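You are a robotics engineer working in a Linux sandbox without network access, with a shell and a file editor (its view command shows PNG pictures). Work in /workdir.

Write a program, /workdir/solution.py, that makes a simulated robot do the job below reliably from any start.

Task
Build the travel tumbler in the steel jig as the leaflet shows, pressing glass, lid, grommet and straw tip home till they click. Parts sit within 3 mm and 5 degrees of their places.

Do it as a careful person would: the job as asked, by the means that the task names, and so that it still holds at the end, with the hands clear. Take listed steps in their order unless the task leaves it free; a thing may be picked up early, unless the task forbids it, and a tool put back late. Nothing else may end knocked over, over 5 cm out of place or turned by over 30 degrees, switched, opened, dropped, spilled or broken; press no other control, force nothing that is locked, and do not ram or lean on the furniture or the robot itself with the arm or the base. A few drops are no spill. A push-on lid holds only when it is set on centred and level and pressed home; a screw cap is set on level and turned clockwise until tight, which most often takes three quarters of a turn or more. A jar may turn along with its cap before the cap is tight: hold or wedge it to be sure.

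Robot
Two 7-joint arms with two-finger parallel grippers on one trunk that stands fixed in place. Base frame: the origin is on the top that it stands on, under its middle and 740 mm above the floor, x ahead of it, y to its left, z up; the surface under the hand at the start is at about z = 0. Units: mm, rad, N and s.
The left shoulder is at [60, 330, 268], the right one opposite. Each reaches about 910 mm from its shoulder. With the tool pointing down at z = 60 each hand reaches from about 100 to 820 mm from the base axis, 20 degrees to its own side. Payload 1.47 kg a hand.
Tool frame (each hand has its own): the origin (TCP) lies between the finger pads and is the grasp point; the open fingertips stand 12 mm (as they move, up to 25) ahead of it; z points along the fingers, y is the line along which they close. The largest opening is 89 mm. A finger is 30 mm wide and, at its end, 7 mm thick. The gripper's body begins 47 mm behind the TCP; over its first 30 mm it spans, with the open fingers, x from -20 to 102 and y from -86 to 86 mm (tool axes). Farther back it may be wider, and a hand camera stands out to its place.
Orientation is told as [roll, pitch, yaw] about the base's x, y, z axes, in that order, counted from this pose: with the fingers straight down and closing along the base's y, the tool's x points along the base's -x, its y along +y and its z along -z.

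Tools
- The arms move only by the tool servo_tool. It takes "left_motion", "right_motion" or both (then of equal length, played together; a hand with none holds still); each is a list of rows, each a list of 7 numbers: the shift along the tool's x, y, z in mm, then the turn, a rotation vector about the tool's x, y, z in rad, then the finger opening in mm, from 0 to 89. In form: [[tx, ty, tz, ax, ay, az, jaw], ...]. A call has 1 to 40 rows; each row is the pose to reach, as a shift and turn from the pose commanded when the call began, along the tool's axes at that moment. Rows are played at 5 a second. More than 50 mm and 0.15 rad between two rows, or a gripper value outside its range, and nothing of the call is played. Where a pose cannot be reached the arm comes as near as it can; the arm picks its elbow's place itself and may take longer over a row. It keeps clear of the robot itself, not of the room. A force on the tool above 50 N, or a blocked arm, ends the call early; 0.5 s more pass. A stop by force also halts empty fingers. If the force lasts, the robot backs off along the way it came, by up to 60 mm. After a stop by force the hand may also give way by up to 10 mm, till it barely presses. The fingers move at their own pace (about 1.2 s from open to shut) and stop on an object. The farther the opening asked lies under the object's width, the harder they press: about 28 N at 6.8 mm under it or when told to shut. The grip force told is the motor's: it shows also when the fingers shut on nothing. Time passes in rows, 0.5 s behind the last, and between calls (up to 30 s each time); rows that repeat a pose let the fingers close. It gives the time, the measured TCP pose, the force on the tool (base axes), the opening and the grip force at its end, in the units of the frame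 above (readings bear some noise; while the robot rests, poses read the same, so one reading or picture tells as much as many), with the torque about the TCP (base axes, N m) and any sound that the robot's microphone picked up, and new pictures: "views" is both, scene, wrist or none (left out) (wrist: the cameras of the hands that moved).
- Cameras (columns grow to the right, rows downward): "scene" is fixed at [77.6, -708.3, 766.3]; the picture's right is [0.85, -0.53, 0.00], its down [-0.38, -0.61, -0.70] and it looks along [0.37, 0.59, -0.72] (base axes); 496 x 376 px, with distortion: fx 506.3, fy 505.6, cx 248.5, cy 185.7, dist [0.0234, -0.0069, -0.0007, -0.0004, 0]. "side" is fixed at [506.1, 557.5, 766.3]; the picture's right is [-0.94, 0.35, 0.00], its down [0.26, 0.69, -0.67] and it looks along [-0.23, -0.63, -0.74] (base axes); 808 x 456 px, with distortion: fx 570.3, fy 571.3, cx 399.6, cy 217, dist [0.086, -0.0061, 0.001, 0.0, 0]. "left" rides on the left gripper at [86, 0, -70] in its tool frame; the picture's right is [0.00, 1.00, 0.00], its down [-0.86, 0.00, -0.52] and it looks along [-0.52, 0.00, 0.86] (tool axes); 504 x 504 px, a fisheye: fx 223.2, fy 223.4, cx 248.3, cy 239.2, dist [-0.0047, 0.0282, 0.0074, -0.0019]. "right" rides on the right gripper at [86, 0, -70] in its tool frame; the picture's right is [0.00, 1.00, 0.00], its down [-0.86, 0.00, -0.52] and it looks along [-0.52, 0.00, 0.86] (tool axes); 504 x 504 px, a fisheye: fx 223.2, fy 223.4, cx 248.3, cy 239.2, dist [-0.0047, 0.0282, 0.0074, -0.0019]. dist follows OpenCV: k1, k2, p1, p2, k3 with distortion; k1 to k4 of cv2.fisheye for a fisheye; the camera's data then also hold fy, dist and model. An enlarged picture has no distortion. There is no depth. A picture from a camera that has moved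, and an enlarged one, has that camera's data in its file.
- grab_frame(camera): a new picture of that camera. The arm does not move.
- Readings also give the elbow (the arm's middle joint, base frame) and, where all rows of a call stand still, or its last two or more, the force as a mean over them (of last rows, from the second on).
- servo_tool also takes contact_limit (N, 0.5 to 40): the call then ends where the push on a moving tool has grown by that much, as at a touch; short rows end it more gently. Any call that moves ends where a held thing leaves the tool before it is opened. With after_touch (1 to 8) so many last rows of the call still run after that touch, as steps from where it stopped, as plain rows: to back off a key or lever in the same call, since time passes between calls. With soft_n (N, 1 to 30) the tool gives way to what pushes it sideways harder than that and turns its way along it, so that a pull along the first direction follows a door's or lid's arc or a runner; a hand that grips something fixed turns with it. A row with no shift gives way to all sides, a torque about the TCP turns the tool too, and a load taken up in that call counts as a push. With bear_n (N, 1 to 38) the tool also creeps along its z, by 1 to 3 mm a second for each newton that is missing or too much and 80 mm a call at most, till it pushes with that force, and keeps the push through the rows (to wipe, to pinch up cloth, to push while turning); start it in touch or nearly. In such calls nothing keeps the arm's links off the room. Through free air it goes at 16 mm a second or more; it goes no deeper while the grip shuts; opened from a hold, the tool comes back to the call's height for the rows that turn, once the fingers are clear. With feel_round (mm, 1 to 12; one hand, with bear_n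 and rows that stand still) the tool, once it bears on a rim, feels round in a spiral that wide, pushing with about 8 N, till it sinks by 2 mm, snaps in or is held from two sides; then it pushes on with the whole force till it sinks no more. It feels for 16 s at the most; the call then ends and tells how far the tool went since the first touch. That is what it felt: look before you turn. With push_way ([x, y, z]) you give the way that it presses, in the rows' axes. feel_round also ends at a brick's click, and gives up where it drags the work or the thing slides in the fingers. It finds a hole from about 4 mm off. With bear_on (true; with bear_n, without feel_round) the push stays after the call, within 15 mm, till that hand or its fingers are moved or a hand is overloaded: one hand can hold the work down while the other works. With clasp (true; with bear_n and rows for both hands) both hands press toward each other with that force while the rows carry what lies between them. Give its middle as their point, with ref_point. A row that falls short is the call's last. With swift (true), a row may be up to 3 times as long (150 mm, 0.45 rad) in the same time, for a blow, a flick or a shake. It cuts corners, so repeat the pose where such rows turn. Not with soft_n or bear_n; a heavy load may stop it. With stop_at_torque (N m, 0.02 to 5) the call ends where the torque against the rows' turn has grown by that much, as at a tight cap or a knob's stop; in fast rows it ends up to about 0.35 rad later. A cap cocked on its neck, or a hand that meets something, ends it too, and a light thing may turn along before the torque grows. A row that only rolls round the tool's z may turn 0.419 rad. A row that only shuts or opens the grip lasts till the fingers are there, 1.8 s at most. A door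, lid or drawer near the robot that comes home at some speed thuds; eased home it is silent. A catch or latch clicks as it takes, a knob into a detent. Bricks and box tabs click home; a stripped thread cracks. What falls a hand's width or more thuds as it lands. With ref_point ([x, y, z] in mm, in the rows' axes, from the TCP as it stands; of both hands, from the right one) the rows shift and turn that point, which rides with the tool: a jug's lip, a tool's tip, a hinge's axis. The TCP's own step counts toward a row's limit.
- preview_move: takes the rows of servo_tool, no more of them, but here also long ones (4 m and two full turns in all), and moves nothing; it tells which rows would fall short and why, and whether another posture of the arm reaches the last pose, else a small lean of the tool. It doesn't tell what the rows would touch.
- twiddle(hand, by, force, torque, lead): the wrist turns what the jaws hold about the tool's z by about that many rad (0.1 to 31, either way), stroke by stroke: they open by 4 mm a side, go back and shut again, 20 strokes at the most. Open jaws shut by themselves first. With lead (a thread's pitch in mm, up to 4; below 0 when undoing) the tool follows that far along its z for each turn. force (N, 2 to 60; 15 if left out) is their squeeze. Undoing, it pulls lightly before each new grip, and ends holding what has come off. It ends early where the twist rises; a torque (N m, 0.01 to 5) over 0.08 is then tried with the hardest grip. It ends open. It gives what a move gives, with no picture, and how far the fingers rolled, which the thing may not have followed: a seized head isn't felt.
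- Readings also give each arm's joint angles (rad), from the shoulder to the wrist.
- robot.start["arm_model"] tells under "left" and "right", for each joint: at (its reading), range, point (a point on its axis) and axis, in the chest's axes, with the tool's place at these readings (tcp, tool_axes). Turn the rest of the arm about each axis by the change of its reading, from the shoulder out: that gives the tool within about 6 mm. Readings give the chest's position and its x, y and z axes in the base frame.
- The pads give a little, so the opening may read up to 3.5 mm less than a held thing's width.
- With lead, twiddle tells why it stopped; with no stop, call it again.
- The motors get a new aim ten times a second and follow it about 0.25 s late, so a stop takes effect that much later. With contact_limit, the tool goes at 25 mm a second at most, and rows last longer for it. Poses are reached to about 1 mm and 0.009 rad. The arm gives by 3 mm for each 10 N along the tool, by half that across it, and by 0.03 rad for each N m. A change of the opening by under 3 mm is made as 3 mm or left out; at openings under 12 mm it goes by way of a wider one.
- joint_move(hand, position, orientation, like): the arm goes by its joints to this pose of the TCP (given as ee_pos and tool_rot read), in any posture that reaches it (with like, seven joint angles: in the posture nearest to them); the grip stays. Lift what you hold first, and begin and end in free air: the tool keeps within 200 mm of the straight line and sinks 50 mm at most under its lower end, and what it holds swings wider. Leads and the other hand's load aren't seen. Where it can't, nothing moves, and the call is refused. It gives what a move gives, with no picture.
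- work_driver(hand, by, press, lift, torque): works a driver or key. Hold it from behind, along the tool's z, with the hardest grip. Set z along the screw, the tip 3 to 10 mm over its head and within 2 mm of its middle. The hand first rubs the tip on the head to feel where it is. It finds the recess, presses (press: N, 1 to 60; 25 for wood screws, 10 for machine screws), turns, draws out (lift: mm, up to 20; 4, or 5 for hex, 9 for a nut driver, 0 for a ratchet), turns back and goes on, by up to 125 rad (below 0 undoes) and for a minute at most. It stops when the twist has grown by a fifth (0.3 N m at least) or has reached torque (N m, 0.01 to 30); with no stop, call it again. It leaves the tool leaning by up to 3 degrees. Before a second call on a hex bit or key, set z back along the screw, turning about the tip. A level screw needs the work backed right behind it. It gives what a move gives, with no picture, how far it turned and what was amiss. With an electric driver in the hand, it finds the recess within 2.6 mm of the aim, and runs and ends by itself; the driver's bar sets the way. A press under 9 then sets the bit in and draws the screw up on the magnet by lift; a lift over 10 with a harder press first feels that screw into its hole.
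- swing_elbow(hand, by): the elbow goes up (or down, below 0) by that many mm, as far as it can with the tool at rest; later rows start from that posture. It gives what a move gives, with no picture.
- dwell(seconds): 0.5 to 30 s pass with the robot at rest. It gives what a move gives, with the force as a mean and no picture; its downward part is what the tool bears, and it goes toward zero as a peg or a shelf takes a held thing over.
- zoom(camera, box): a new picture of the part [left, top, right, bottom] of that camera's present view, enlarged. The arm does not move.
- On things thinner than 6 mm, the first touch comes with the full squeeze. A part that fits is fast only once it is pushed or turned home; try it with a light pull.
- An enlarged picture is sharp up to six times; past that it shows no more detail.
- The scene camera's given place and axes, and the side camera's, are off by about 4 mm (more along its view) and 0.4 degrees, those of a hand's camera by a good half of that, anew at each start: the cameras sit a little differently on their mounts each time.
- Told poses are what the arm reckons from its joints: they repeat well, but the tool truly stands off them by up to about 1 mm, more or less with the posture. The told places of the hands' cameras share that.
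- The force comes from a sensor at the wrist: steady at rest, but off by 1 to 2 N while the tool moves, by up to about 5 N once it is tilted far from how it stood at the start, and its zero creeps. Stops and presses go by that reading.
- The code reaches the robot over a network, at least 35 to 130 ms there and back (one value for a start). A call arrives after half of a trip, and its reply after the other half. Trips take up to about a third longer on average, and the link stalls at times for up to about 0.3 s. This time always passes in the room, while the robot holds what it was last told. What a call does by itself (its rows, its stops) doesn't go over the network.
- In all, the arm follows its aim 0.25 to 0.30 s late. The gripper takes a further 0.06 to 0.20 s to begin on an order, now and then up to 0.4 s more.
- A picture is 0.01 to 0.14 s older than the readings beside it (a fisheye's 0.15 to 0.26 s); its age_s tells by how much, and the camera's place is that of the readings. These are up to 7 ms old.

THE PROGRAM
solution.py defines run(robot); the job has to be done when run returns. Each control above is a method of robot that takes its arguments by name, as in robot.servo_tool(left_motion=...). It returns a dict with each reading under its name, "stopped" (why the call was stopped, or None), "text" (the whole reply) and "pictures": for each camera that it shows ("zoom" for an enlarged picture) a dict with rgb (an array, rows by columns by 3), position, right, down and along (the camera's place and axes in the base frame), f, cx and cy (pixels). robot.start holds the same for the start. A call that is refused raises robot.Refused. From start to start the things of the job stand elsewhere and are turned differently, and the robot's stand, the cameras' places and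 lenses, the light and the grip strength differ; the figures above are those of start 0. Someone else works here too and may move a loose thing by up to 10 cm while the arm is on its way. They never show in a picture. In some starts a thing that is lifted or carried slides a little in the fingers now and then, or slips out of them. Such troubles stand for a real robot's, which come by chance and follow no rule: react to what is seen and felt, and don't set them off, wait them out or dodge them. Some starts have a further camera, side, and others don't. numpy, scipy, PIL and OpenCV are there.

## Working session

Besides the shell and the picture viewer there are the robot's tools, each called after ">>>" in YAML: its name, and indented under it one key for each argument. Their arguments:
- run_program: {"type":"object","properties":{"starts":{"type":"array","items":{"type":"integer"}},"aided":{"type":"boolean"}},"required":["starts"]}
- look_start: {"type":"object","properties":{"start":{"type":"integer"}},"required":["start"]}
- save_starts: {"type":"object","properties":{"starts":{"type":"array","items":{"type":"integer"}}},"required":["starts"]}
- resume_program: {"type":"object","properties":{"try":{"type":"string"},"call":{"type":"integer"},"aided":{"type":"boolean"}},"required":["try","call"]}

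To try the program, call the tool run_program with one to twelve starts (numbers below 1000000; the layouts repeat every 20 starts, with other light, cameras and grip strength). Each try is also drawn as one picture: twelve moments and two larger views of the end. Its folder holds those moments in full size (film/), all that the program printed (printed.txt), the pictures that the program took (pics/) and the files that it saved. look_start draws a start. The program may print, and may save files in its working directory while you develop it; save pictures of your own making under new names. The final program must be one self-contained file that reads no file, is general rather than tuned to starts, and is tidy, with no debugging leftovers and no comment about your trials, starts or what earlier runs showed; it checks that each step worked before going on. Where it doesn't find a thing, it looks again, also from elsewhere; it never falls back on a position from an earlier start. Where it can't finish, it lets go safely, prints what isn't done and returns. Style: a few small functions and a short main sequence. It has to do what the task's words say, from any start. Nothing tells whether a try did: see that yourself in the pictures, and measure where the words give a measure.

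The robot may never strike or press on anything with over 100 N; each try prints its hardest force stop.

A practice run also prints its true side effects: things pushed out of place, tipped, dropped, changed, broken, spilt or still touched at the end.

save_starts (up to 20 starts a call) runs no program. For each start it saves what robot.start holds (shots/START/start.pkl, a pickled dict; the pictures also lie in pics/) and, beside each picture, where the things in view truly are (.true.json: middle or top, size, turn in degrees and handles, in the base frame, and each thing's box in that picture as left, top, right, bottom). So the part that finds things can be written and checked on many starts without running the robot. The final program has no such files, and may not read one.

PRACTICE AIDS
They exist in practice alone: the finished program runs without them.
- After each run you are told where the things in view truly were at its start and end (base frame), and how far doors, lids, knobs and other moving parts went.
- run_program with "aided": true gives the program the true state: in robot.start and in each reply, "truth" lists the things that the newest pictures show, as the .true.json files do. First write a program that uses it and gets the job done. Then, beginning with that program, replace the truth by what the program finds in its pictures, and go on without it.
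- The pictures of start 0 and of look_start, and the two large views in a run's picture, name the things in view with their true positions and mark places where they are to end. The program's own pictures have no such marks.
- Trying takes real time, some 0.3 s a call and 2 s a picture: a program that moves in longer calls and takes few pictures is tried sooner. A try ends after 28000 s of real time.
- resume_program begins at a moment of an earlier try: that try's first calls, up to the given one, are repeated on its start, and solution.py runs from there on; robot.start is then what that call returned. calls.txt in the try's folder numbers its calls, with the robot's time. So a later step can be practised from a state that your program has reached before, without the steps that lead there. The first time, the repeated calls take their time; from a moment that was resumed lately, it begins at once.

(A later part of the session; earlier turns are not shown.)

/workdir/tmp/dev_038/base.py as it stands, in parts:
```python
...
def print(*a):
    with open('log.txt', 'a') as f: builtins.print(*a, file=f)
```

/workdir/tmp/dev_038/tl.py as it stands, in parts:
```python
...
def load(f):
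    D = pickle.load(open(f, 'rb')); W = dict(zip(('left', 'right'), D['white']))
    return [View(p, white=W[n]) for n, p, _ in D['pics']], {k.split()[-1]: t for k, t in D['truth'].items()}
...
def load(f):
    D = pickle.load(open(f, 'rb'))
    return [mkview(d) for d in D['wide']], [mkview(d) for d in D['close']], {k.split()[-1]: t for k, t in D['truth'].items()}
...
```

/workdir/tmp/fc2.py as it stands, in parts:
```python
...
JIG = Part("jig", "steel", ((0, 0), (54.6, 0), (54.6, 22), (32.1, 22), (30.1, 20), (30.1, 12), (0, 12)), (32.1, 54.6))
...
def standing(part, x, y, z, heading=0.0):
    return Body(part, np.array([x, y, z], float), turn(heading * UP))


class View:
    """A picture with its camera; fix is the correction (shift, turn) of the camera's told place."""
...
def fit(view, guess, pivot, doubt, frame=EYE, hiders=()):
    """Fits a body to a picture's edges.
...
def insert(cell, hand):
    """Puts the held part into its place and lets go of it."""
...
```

>>> run_program:
  starts: [212,213,214,215,216,217,218,219,220,221,222,223]
  aided: false

```text
start 212: the program ran to its end; ended at 568 s after 301 calls; force stops 0; side effects: none; picture: runs/044_start212/film.png
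truly, at the start (base frame, mm): steel jig middle [401.0, -50.0, 11.0], turned -83.0 degrees; silicone boot middle [280.0, 167.0, 19.0], turned 89.0 degrees; cork band middle [390.0, 164.0, 26.0], turned 89.0 degrees; carry ring middle [282.0, 260.0, 11.0], turned 149.0 degrees; long steel straw middle [400.0, -314.0, 103.0], turned 95.0 degrees; slim tumbler glass middle [392.0, 258.0, 70.0], turned 89.0 degrees; tumbler lid middle [393.0, -222.0, 19.0], turned 95.0 degrees; straw grommet middle [283.0, -231.0, 15.0], turned 95.0 degrees; straw tip middle [290.0, -323.0, 21.0], turned 95.0 degrees; tea towel middle [490.0, -549.0, 23.0], its own corners [[623.0, -462.0, 22.0], [606.0, -546.0, 1.0], [393.0, -586.0, 1.0], [514.0, -522.0, 45.0]], 24% lying open; tumbler leaflet middle [600.0, -52.0, 133.0], turned -91.0 degrees; red lid tray middle [341.0, -274.0, 15.0], turned -85.0 degrees; red body tray middle [336.0, 213.0, 7.0], turned -91.0 degrees
truly, at the end (base frame, mm): steel jig middle [401.0, -50.0, 11.0], turned -83.0 degrees; silicone boot middle [402.0, -49.0, 26.0], turned 88.0 degrees; cork band middle [401.0, -49.0, 95.0], turned 91.0 degrees; carry ring middle [402.0, -60.0, 122.0], turned -90.0 degrees; long steel straw middle [402.0, -49.0, 118.0], turned 95.0 degrees; slim tumbler glass middle [402.0, -49.0, 81.0], turned 88.0 degrees; tumbler lid middle [402.0, -49.0, 151.0], turned 79.0 degrees; straw grommet middle [402.0, -49.0, 164.0], turned 89.0 degrees; straw tip middle [402.0, -49.0, 219.0], turned 94.0 degrees; tea towel middle [490.0, -549.0, 23.0], its own corners [[623.0, -462.0, 22.0], [606.0, -546.0, 1.0], [393.0, -586.0, 1.0], [514.0, -522.0, 45.0]], 24% lying open; red lid tray middle [341.0, -274.0, 15.0], turned -85.0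 degrees; red body tray middle [336.0, 213.0, 7.0], turned -91.0 degrees
Trying again: the boot is not where it was
The tumbler is built.

start 213: the program ran to its end; ended at 500 s after 272 calls; force stops 0; side effects: none; picture: runs/044_start213/film.png
truly, at the start (base frame, mm): steel jig middle [358.0, 62.0, 11.0], turned 75.0 degrees; silicone boot middle [273.0, 249.0, 19.0], turned 85.0 degrees; cork band middle [382.0, 238.0, 26.0], turned 85.0 degrees; carry ring middle [282.0, 341.0, 11.0], turned 145.0 degrees; long steel straw middle [388.0, -281.0, 103.0], turned 83.0 degrees; slim tumbler glass middle [391.0, 332.0, 70.0], turned 85.0 degrees; tumbler lid middle [399.0, -190.0, 19.0], turned 83.0 degrees; straw grommet middle [290.0, -177.0, 15.0], turned 83.0 degrees; straw tip middle [279.0, -268.0, 21.0], turned 83.0 degrees; tumbler leaflet middle [593.0, 21.0, 133.0], turned -87.0 degrees; red lid tray middle [339.0, -230.0, 15.0], turned -97.0 degrees; red body tray middle [332.0, 290.0, 7.0], turned -95.0 degrees
truly, at the end (base frame, mm): steel jig middle [358.0, 62.0, 11.0], turned 75.0 degrees; silicone boot middle [358.0, 63.0, 26.0], turned 71.0 degrees; cork band middle [357.0, 62.0, 95.0], turned 86.0 degrees; carry ring middle [358.0, 51.0, 122.0], turned -91.0 degrees; long steel straw middle [359.0, 62.0, 118.0], turned 76.0 degrees; slim tumbler glass middle [358.0, 63.0, 81.0], turned 86.0 degrees; tumbler lid middle [358.0, 63.0, 151.0], turned 83.0 degrees; straw grommet middle [358.0, 63.0, 164.0], turned 87.0 degrees; straw tip middle [357.0, 63.0, 219.0], turned 83.0 degrees; tea towel middle [490.0, -499.0, 23.0], its own corners [[623.0, -412.0, 22.0], [606.0, -496.0, 1.0], [393.0, -536.0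, 1.0], [513.0, -472.0, 45.0]], 24% lying open; red body tray middle [332.0, 290.0, 7.0], turned -95.0 degrees; red lid tray middle [339.0, -230.0, 15.0], turned -97.0 degrees
The tumbler is built.

start 214: the program ran to its end; ended at 567 s after 316 calls; force stops 0; side effects: none; picture: runs/044_start214/film.png
truly, at the start (base frame, mm): steel jig middle [260.0, 106.0, 11.0], turned -5.0 degrees; silicone boot middle [276.0, 355.0, 19.0], turned 80.0 degrees; cork band middle [384.0, 336.0, 26.0], turned 80.0 degrees; carry ring middle [291.0, 447.0, 11.0], turned 140.0 degrees; long steel straw middle [405.0, -141.0, 103.0], turned 98.0 degrees; slim tumbler glass middle [400.0, 429.0, 70.0], turned 80.0 degrees; tumbler lid middle [392.0, -50.0, 19.0], turned 98.0 degrees; straw grommet middle [284.0, -66.0, 15.0], turned 98.0 degrees; straw tip middle [296.0, -157.0, 21.0], turned 98.0 degrees; red lid tray middle [345.0, -105.0, 15.0], turned -82.0 degrees; tumbler leaflet middle [612.0, 124.0, 133.0], turned -88.0 degrees; red body tray middle [338.0, 392.0, 7.0], turned -100.0 degrees; tea towel middle [490.0, -399.0, 23.0], its own corners [[623.0, -312.0, 22.0], [606.0, -396.0, 1.0], [393.0, -436.0, 1.0], [513.0, -372.0, 45.0]], 24% lying open
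truly, at the end (base frame, mm): steel jig middle [260.0, 106.0, 11.0], turned -5.0 degrees; silicone boot middle [260.0, 107.0, 26.0], turned 64.0 degrees; cork band middle [260.0, 107.0, 95.0], turned 7.0 degrees; carry ring middle [260.0, 96.0, 122.0], turned -92.0 degrees; long steel straw middle [261.0, 106.0, 118.0], turned 101.0 degrees; slim tumbler glass middle [261.0, 107.0, 81.0], turned 79.0 degrees; tumbler lid middle [261.0, 107.0, 151.0], turned 97.0 degrees; straw grommet middle [261.0, 107.0, 164.0], turned 118.0 degrees; straw tip middle [261.0, 107.0, 219.0], turned 98.0 degrees; red body tray middle [338.0, 392.0, 7.0], turned -100.0 degrees; tea towel middle [490.0, -399.0, 23.0], its own corners [[623.0, -312.0, 22.0], [606.0, -396.0, 1.0], [393.0, -436.0, 1.0], [513.0, -372.0, 45.0]], 24% lying open
Trying again: the cork band is not where it was
The tumbler is built.

start 215: the program ran to its end; ended at 539 s after 285 calls; force stops 0; side effects: none; picture: runs/044_start215/film.png
truly, at the start (base frame, mm): steel jig middle [320.0, 43.0, 11.0], turned 125.0 degrees; silicone boot middle [228.0, 235.0, 19.0], turned 80.0 degrees; cork band middle [336.0, 216.0, 26.0], turned 80.0 degrees; carry ring middle [245.0, 327.0, 11.0], turned 140.0 degrees; long steel straw middle [353.0, -268.0, 103.0], turned 96.0 degrees; slim tumbler glass middle [353.0, 308.0, 70.0], turned 80.0 degrees; tumbler lid middle [343.0, -176.0, 19.0], turned 96.0 degrees; straw grommet middle [233.0, -189.0, 15.0], turned 96.0 degrees; straw tip middle [244.0, -280.0, 21.0], turned 96.0 degrees; tumbler leaflet middle [561.0, 28.0, 133.0], turned -88.0 degrees; red lid tray middle [293.0, -229.0, 15.0], turned -84.0 degrees; red body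 tray middle [290.0, 272.0, 7.0], turned -100.0 degrees; tea towel middle [440.0, -499.0, 23.0], its own corners [[573.0, -412.0, 22.0], [556.0, -496.0, 1.0], [343.0, -536.0, 1.0], [464.0, -472.0, 45.0]], 24% lying open
truly, at the end (base frame, mm): steel jig middle [320.0, 43.0, 11.0], turned 125.0 degrees; silicone boot middle [321.0, 42.0, 26.0], turned 59.0 degrees; cork band middle [321.0, 43.0, 95.0], turned 80.0 degrees; carry ring middle [321.0, 32.0, 122.0], turned -89.0 degrees; long steel straw middle [321.0, 42.0, 118.0], turned 103.0 degrees; slim tumbler glass middle [321.0, 42.0, 81.0], turned 80.0 degrees; tumbler lid middle [321.0, 42.0, 151.0], turned 97.0 degrees; straw grommet middle [321.0, 42.0, 164.0], turned 87.0 degrees; straw tip middle [321.0, 42.0, 220.0], turned 121.0 degrees; tea towel middle [440.0, -499.0, 23.0], its own corners [[573.0, -412.0, 22.0], [556.0, -496.0, 1.0], [343.0, -536.0, 1.0], [464.0, -472.0, 45.0]], 24% lying open; red body tray middle [290.0, 272.0, 7.0], turned -100.0 degrees; red lid tray middle [294.0, -229.0, 15.0], turned -84.0 degrees
The tumbler is built.

start 216: the program ran to its end; ended at 546 s after 288 calls; force stops 0; side effects: none; picture: runs/044_start216/film.png
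truly, at the start (base frame, mm): steel jig middle [390.0, 78.0, 11.0], turned 37.0 degrees; silicone boot middle [293.0, 260.0, 19.0], turned 97.0 degrees; cork band middle [402.0, 273.0, 26.0], turned 97.0 degrees; carry ring middle [281.0, 352.0, 11.0], turned 157.0 degrees; long steel straw middle [397.0, -220.0, 103.0], turned 96.0 degrees; slim tumbler glass middle [390.0, 367.0, 70.0], turned 97.0 degrees; tumbler lid middle [388.0, -129.0, 19.0], turned 96.0 degrees; straw grommet middle [278.0, -141.0, 15.0], turned 96.0 degrees; straw tip middle [288.0, -232.0, 21.0], turned 96.0 degrees; red lid tray middle [338.0, -181.0, 15.0], turned -84.0 degrees; tumbler leaflet middle [608.0, 83.0, 133.0], turned -90.0 degrees; red body tray middle [341.0, 313.0, 7.0], turned -83.0 degrees; tea towel middle [490.0, -449.0, 23.0], its own corners [[623.0, -362.0, 22.0], [606.0, -446.0, 1.0], [393.0, -486.0, 1.0], [513.0, -422.0, 45.0]], 24% lying open
truly, at the end (base frame, mm): steel jig middle [390.0, 78.0, 11.0], turned 37.0 degrees; silicone boot middle [391.0, 79.0, 26.0], turned 106.0 degrees; cork band middle [391.0, 80.0, 95.0], turned 108.0 degrees; carry ring middle [391.0, 68.0, 122.0], turned -90.0 degrees; long steel straw middle [390.0, 79.0, 118.0], turned 98.0 degrees; slim tumbler glass middle [391.0, 79.0, 81.0], turned 108.0 degrees; tumbler lid middle [391.0, 79.0, 151.0], turned 106.0 degrees; straw grommet middle [391.0, 79.0, 164.0], turned 95.0 degrees; straw tip middle [390.0, 79.0, 219.0], turned 96.0 degrees; tea towel middle [490.0, -449.0, 23.0], its own corners [[623.0, -362.0, 22.0], [606.0, -446.0, 1.0], [393.0, -486.0, 1.0], [513.0, -422.0, 45.0]], 24% lying open; red body tray middle [341.0, 313.0, 7.0], turned -83.0 degrees;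 red lid tray middle [338.0, -181.0, 15.0], turned -84.0 degrees
Trying again: the carry ring is not where it was
The tumbler is built.

start 217: the program ran to its end; ended at 580 s after 311 calls; force stops 0; side effects: none; picture: runs/044_start217/film.png
truly, at the start (base frame, mm): steel jig middle [398.0, -98.0, 11.0], turned 67.0 degrees; silicone boot middle [274.0, 171.0, 19.0], turned 78.0 degrees; cork band middle [382.0, 149.0, 26.0], turned 78.0 degrees; carry ring middle [293.0, 262.0, 11.0], turned 138.0 degrees; long steel straw middle [399.0, -373.0, 103.0], turned 86.0 degrees; slim tumbler glass middle [401.0, 241.0, 70.0], turned 78.0 degrees; tumbler lid middle [407.0, -281.0, 19.0], turned 86.0 degrees; straw grommet middle [297.0, -273.0, 15.0], turned 86.0 degrees; straw tip middle [290.0, -364.0, 21.0], turned 86.0 degrees; tumbler leaflet middle [600.0, -102.0, 133.0], turned -95.0 degrees; tea towel middle [490.0, -599.0, 23.0], its own corners [[623.0, -512.0, 22.0], [606.0, -596.0, 1.0], [393.0, -636.0, 1.0], [513.0, -572.0, 45.0]], 24% lying open; red lid tray middle [348.0, -324.0, 15.0], turned -94.0 degrees; red body tray middle [338.0, 206.0, 7.0], turned -102.0 degrees
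truly, at the end (base frame, mm): steel jig middle [352.0, -50.0, 11.0], turned 68.0 degrees; silicone boot middle [352.0, -50.0, 26.0], turned 83.0 degrees; cork band middle [353.0, -49.0, 95.0], turned 79.0 degrees; carry ring middle [352.0, -61.0, 122.0], turned -91.0 degrees; long steel straw middle [351.0, -50.0, 118.0], turned 85.0 degrees; slim tumbler glass middle [352.0, -50.0, 81.0], turned 79.0 degrees; tumbler lid middle [352.0, -50.0, 151.0], turned 86.0 degrees; straw grommet middle [352.0, -50.0, 164.0], turned 90.0 degrees; straw tip middle [351.0, -50.0, 219.0], turned 86.0 degrees; tea towel middle [490.0, -599.0, 23.0], its own corners [[623.0, -512.0, 22.0], [606.0, -596.0, 1.0], [393.0, -636.0, 1.0], [513.0, -572.0, 45.0]], 24% lying open; red lid tray middle [348.0, -324.0, 15.0], turned -94.0 degrees; red body tray middle [338.0, 206.0, 7.0], turned -102.0 degrees
The tumbler is built.

start 218: the program ran to its end; ended at 546 s after 296 calls; force stops 0; side effects: none; picture: runs/044_start218/film.png
truly, at the start (base frame, mm): steel jig middle [263.0, 37.0, 11.0], turned 78.0 degrees; silicone boot middle [227.0, 267.0, 19.0], turned 82.0 degrees; cork band middle [336.0, 251.0, 26.0], turned 82.0 degrees; carry ring middle [240.0, 359.0, 11.0], turned 142.0 degrees; long steel straw middle [345.0, -232.0, 103.0], turned 86.0 degrees; slim tumbler glass middle [349.0, 344.0, 70.0], turned 82.0 degrees; tumbler lid middle [351.0, -141.0, 19.0], turned 86.0 degrees; straw grommet middle [241.0, -134.0, 15.0], turned 86.0 degrees; straw tip middle [235.0, -225.0, 21.0], turned 86.0 degrees; red lid tray middle [293.0, -184.0, 15.0], turned -94.0 degrees; tea towel middle [440.0, -449.0, 23.0], its own corners [[573.0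, -362.0, 22.0], [556.0, -446.0, 1.0], [343.0, -486.0, 1.0], [463.0, -422.0, 45.0]], 24% lying open; tumbler leaflet middle [563.0, 107.0, 133.0], turned -91.0 degrees; red body tray middle [288.0, 305.0, 7.0], turned -98.0 degrees
truly, at the end (base frame, mm): steel jig middle [263.0, 37.0, 11.0], turned 78.0 degrees; silicone boot middle [264.0, 38.0, 26.0], turned 34.0 degrees; cork band middle [264.0, 37.0, 95.0], turned 81.0 degrees; carry ring middle [264.0, 27.0, 122.0], turned -93.0 degrees; long steel straw middle [263.0, 37.0, 118.0], turned 89.0 degrees; slim tumbler glass middle [264.0, 38.0, 81.0], turned 81.0 degrees; tumbler lid middle [264.0, 38.0, 151.0], turned 86.0 degrees; straw grommet middle [264.0, 38.0, 164.0], turned 72.0 degrees; straw tip middle [264.0, 38.0, 219.0], turned 89.0 degrees; tea towel middle [440.0, -449.0, 23.0], its own corners [[573.0, -362.0, 22.0], [556.0, -446.0, 1.0], [343.0, -486.0, 1.0], [463.0, -422.0, 45.0]], 24% lying open; red body tray middle [288.0, 305.0, 7.0], turned -98.0 degrees; red lid tray middle [294.0, -184.0, 15.0], turned -94.0 degrees
Trying again: the boot is not where it was
The tumbler is built.

start 219: the program ran to its end; ended at 585 s after 326 calls; force stops 0; side effects: none; picture: runs/044_start219/film.png
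truly, at the start (base frame, mm): steel jig middle [253.0, 57.0, 11.0], turned 97.0 degrees; silicone boot middle [271.0, 233.0, 19.0], turned 86.0 degrees; cork band middle [380.0, 225.0, 26.0], turned 86.0 degrees; carry ring middle [277.0, 325.0, 11.0], turned 146.0 degrees; long steel straw middle [406.0, -266.0, 103.0], turned 90.0 degrees; slim tumbler glass middle [387.0, 319.0, 70.0], turned 86.0 degrees; tumbler lid middle [405.0, -175.0, 19.0], turned 90.0 degrees; straw grommet middle [295.0, -175.0, 15.0], turned 90.0 degrees; straw tip middle [296.0, -267.0, 21.0], turned 90.0 degrees; tumbler leaflet middle [615.0, 128.0, 133.0], turned -90.0 degrees; red body tray middle [329.0, 276.0, 7.0], turned -94.0 degrees; red lid tray middle [351.0, -222.0, 15.0], turned -90.0 degrees
truly, at the end (base frame, mm): steel jig middle [253.0, 57.0, 11.0], turned 97.0 degrees; silicone boot middle [253.0, 58.0, 26.0], turned 82.0 degrees; cork band middle [254.0, 58.0, 95.0], turned 86.0 degrees; carry ring middle [253.0, 46.0, 122.0], turned -92.0 degrees; long steel straw middle [253.0, 56.0, 118.0], turned 91.0 degrees; slim tumbler glass middle [253.0, 58.0, 81.0], turned 83.0 degrees; tumbler lid middle [253.0, 58.0, 151.0], turned 91.0 degrees; straw grommet middle [253.0, 58.0, 164.0], turned 90.0 degrees; straw tip middle [254.0, 58.0, 219.0], turned 90.0 degrees; tea towel middle [490.0, -499.0, 23.0], its own corners [[623.0, -412.0, 22.0], [606.0, -496.0, 1.0], [393.0, -536.0, 1.0], [514.0, -472.0, 45.0]], 24% lying open; red body tray middle [329.0, 276.0, 7.0], turned -94.0 degrees; red lid tray middle [351.0, -222.0, 15.0], turned -90.0 degrees
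The tumbler is built.

start 220: the program ran to its end; ended at 563 s after 298 calls; force stops 0; side effects: none; picture: runs/044_start220/film.png
truly, at the start (base frame, mm): steel jig middle [343.0, -47.0, 11.0], turned 84.0 degrees; silicone boot middle [262.0, 152.0, 19.0], turned 71.0 degrees; cork band middle [366.0, 116.0, 26.0], turned 71.0 degrees; carry ring middle [292.0, 239.0, 11.0], turned 131.0 degrees; long steel straw middle [385.0, -354.0, 103.0], turned 88.0 degrees; slim tumbler glass middle [396.0, 205.0, 70.0], turned 71.0 degrees; tumbler lid middle [388.0, -262.0, 19.0], turned 88.0 degrees; straw grommet middle [278.0, -259.0, 15.0], turned 88.0 degrees; straw tip middle [275.0, -351.0, 21.0], turned 88.0 degrees; tumbler leaflet middle [590.0, -90.0, 133.0], turned -90.0 degrees; tea towel middle [490.0, -599.0, 23.0], its own corners [[623.0, -512.0, 22.0], [606.0, -596.0, 1.0], [393.0, -636.0, 1.0], [513.0, -572.0, 45.0]], 24% lying open; red body tray middle [329.0, 178.0, 7.0], turned -109.0 degrees
truly, at the end (base frame, mm): steel jig middle [343.0, -47.0, 11.0], turned 84.0 degrees; silicone boot middle [343.0, -47.0, 26.0], turned 74.0 degrees; cork band middle [342.0, -47.0, 95.0], turned 25.0 degrees; carry ring middle [343.0, -58.0, 122.0], turned -88.0 degrees; long steel straw middle [343.0, -47.0, 118.0], turned 81.0 degrees; slim tumbler glass middle [343.0, -47.0, 81.0], turned 72.0 degrees; tumbler lid middle [343.0, -47.0, 151.0], turned 88.0 degrees; straw grommet middle [343.0, -47.0, 164.0], turned 90.0 degrees; straw tip middle [343.0, -47.0, 219.0], turned 91.0 degrees; tea towel middle [490.0, -599.0, 23.0], its own corners [[623.0, -512.0, 22.0], [606.0, -596.0, 1.0], [393.0, -636.0, 1.0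], [513.0, -572.0, 45.0]], 24% lying open; red lid tray middle [332.0, -308.0, 15.0], turned -92.0 degrees; red body tray middle [329.0, 178.0, 7.0], turned -109.0 degrees
Trying again: the cork band is not where it was
The tumbler is built.

start 221: the program ran to its end; ended at 587 s after 320 calls; force stops 0; side effects: none; picture: runs/044_start221/film.png
truly, at the start (base frame, mm): steel jig middle [200.0, 73.0, 11.0], turned 96.0 degrees; silicone boot middle [232.0, 242.0, 19.0], turned 91.0 degrees; cork band middle [342.0, 244.0, 26.0], turned 91.0 degrees; carry ring middle [230.0, 335.0, 11.0], turned 151.0 degrees; long steel straw middle [349.0, -251.0, 103.0], turned 91.0 degrees; slim tumbler glass middle [340.0, 338.0, 70.0], turned 91.0 degrees; tumbler lid middle [348.0, -159.0, 19.0], turned 91.0 degrees; straw grommet middle [238.0, -160.0, 15.0], turned 91.0 degrees; straw tip middle [239.0, -252.0, 21.0], turned 91.0 degrees; tumbler leaflet middle [563.0, 52.0, 133.0], turned -91.0 degrees; red lid tray middle [294.0, -207.0, 15.0], turned -89.0 degrees; red body tray middle [286.0, 290.0, 7.0], turned -89.0 degrees
truly, at the end (base frame, mm): steel jig middle [200.0, 73.0, 11.0], turned 96.0 degrees; silicone boot middle [200.0, 74.0, 26.0], turned 37.0 degrees; cork band middle [200.0, 74.0, 95.0], turned 91.0 degrees; carry ring middle [201.0, 63.0, 122.0], turned -90.0 degrees; long steel straw middle [200.0, 74.0, 118.0], turned 91.0 degrees; slim tumbler glass middle [200.0, 74.0, 81.0], turned 91.0 degrees; tumbler lid middle [200.0, 74.0, 151.0], turned 91.0 degrees; straw grommet middle [200.0, 74.0, 164.0], turned 89.0 degrees; straw tip middle [200.0, 73.0, 219.0], turned 91.0 degrees; tea towel middle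 [440.0, -499.0, 23.0], its own corners [[573.0, -412.0, 22.0], [556.0, -496.0, 1.0], [343.0, -536.0, 1.0], [464.0, -472.0, 45.0]], 24% lying open; red body tray middle [286.0, 290.0, 7.0], turned -89.0 degrees; red lid tray middle [294.0, -207.0, 15.0], turned -89.0 degrees
Trying again: the boot is not where it was
The tumbler is built.

start 222: the program ran to its end; ended at 560 s after 299 calls; force stops 0; side effects: none; picture: runs/044_start222/film.png
truly, at the start (base frame, mm): steel jig middle [278.0, 48.0, 11.0], turned -41.0 degrees; silicone boot middle [286.0, 234.0, 19.0], turned 100.0 degrees; cork band middle [394.0, 252.0, 26.0], turned 100.0 degrees; carry ring middle [270.0, 325.0, 11.0], turned 160.0 degrees; long steel straw middle [391.0, -249.0, 103.0], turned 88.0 degrees; slim tumbler glass middle [379.0, 345.0, 70.0], turned 100.0 degrees; tumbler lid middle [393.0, -157.0, 19.0], turned 88.0 degrees; straw grommet middle [283.0, -154.0, 15.0], turned 88.0 degrees; straw tip middle [281.0, -246.0, 21.0], turned 88.0 degrees; red lid tray middle [337.0, -202.0, 15.0], turned -92.0 degrees; tumbler leaflet middle [591.0, 15.0, 133.0], turned -85.0 degrees; red body tray middle [332.0, 289.0, 7.0], turned -80.0 degrees
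truly, at the end (base frame, mm): steel jig middle [278.0, 48.0, 11.0], turned -41.0 degrees; silicone boot middle [278.0, 49.0, 26.0], turned 104.0 degrees; cork band middle [279.0, 48.0, 95.0], turned 102.0 degrees; carry ring middle [278.0, 38.0, 122.0], turned -90.0 degrees; long steel straw middle [278.0, 48.0, 118.0], turned 88.0 degrees; slim tumbler glass middle [278.0, 49.0, 81.0], turned 101.0 degrees; tumbler lid middle [278.0, 49.0, 151.0], turned 88.0 degrees; straw grommet middle [278.0, 49.0, 164.0], turned 90.0 degrees; straw tip middle [278.0, 48.0, 219.0], turned 88.0 degrees; tea towel middle [490.0, -499.0, 23.0], its own corners [[623.0, -412.0, 22.0], [606.0, -496.0, 1.0], [393.0, -536.0, 1.0], [514.0, -472.0, 45.0]], 24% lying open; red body tray middle [332.0, 289.0, 7.0], turned -80.0 degrees; red lid tray middle [337.0, -202.0, 15.0], turned -92.0 degrees
The tumbler is built.

start 223: the program ran to its end; ended at 587 s after 318 calls; force stops 0; side effects: none; picture: runs/044_start223/film.png
truly, at the start (base frame, mm): steel jig middle [226.0, 146.0, 11.0], turned 136.0 degrees; silicone boot middle [232.0, 347.0, 19.0], turned 93.0 degrees; cork band middle [342.0, 352.0, 26.0], turned 93.0 degrees; carry ring middle [228.0, 439.0, 11.0], turned 153.0 degrees; long steel straw middle [357.0, -187.0, 103.0], turned 91.0 degrees; slim tumbler glass middle [337.0, 446.0, 70.0], turned 93.0 degrees; tumbler lid middle [356.0, -95.0, 19.0], turned 91.0 degrees; straw grommet middle [246.0, -96.0, 15.0], turned 91.0 degrees; straw tip middle [247.0, -188.0, 21.0], turned 91.0 degrees; tumbler leaflet middle [548.0, 171.0, 133.0], turned -95.0 degrees; red lid tray middle [302.0, -142.0, 15.0], turned -89.0 degrees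; red body tray middle [285.0, 396.0, 7.0], turned -87.0 degrees; tea towel middle [440.0, -399.0, 23.0], its own corners [[573.0, -312.0, 22.0], [556.0, -396.0, 1.0], [343.0, -436.0, 1.0], [463.0, -372.0, 45.0]], 24% lying open
truly, at the end (base frame, mm): steel jig middle [226.0, 146.0, 11.0], turned 136.0 degrees; silicone boot middle [227.0, 146.0, 26.0], turned 65.0 degrees; cork band middle [227.0, 147.0, 95.0], turned 92.0 degrees; carry ring middle [227.0, 135.0, 122.0], turned -90.0 degrees; long steel straw middle [226.0, 147.0, 118.0], turned 92.0 degrees; slim tumbler glass middle [227.0, 146.0, 81.0], turned 92.0 degrees; tumbler lid middle [227.0, 146.0, 151.0], turned 91.0 degrees; straw grommet middle [227.0, 146.0, 164.0], turned 90.0 degrees; straw tip middle [226.0, 146.0, 219.0], turned 91.0 degrees; tea towel middle [440.0, -399.0, 23.0], its own corners [[573.0, -312.0, 22.0], [556.0, -396.0, 1.0], [343.0, -436.0, 1.0], [463.0, -372.0, 45.0]], 24% lying open; red body tray middle [285.0, 396.0, 7.0], turned -87.0 degrees; tumbler leaflet middle [548.0, 171.0, 133.0], turned -95.0 degrees
The tumbler is built.
```

View /workdir/runs/044_start217/film.png

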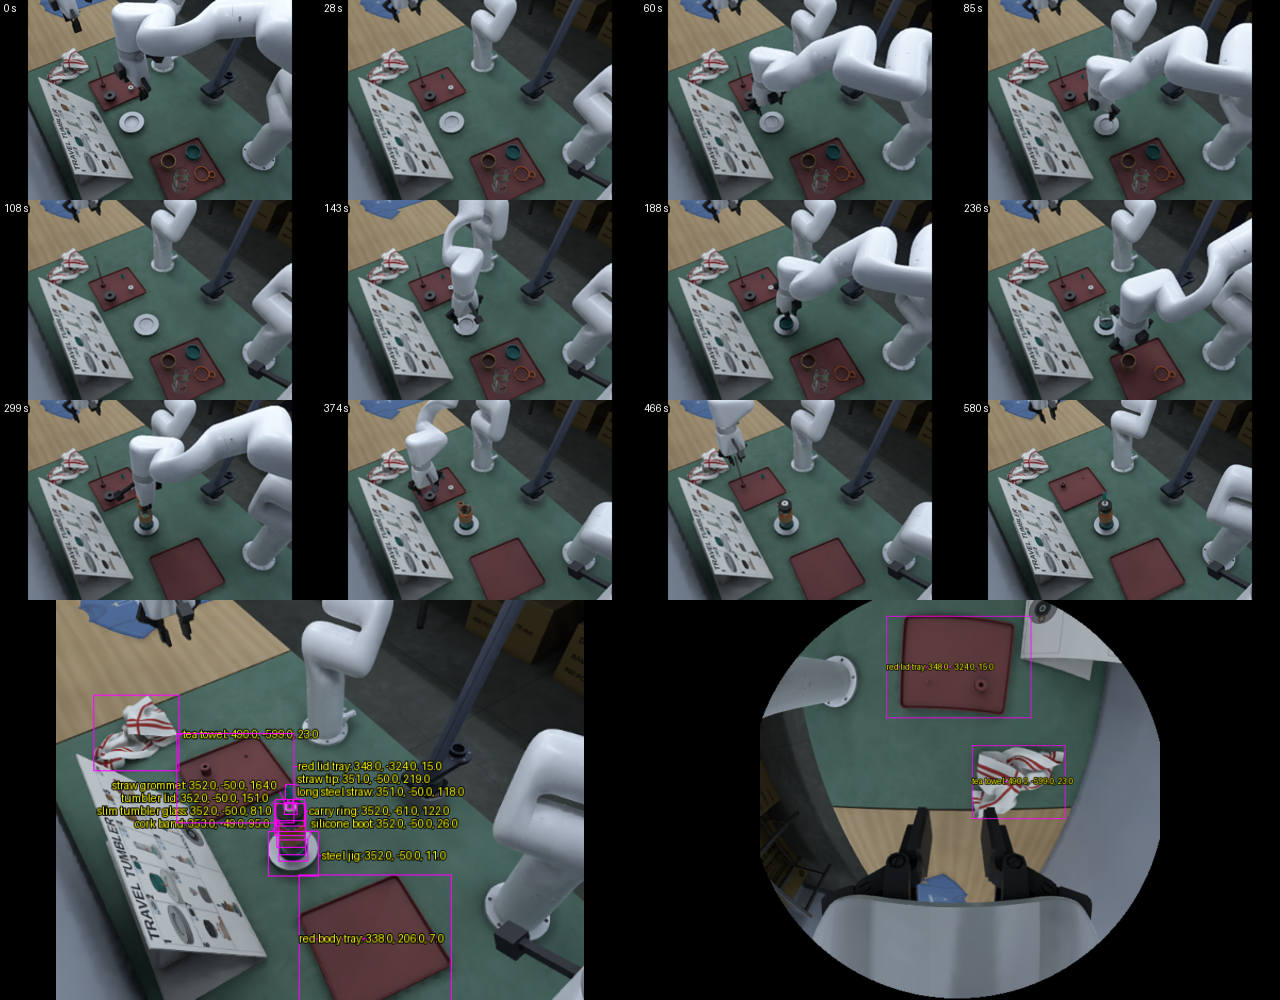

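```bash
cd /workdir && python - <<'E'
import sys, json, glob; sys.path.insert(0,'tmp')
from fc2 import *
from PIL import Image
for f in sorted(glob.glob('runs/044_start217/pics/*zoom.png'))[:24]:
    d=json.load(open(f[:-3]+'json')); d={k:(np.array(v) if isinstance(v,list) else v) for k,v in d.items()}
    d['rgb']=np.array(Image.open(f).convert('RGB')); v=View(d)
    m=[]
    for xy in ((398,-98),(352,-50)):
        j=standing(JIG,*xy,0); m.append(fit(v,j,j.top,[4,4,3,.003,.003,0]).match)
    print(f[-12:-9],'camera z %.0f'%d['position'][2],'old place %.2f new place %.2f'%tuple(m))
E
```

```text
011 camera z 401 old place 0.00 new place 0.00
013 camera z 401 old place 0.00 new place 0.00
017 camera z 400 old place 0.81 new place 0.00
019 camera z 400 old place 0.00 new place 0.00
025 camera z 291 old place 0.80 new place 0.01
029 camera z 172 old place 0.84 new place 0.04
033 camera z 271 old place 0.88 new place 0.02
036 camera z 201 old place 0.82 new place 0.02
040 camera z 161 old place 0.79 new place 0.05
044 camera z 401 old place 0.05 new place 0.82
046 camera z 401 old place 0.03 new place 0.79
051 camera z 291 old place 0.04 new place 0.82
055 camera z 171 old place 0.00 new place 0.88
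059 camera z 271 old place 0.03 new place 0.88
062 camera z 201 old place 0.01 new place 0.86
067 camera z 161 old place 0.07 new place 0.84
074 camera z 290 old place 0.04 new place 0.86
078 camera z 170 old place 0.03 new place 0.82
081 camera z 270 old place 0.04 new place 0.85
085 camera z 200 old place 0.03 new place 0.82
089 camera z 159 old place 0.05 new place 0.85
098 camera z 152 old place 0.00 new place 0.00
106 camera z 160 old place 0.04 new place 0.76
115 camera z 163 old place 0.14 new place 0.54
```

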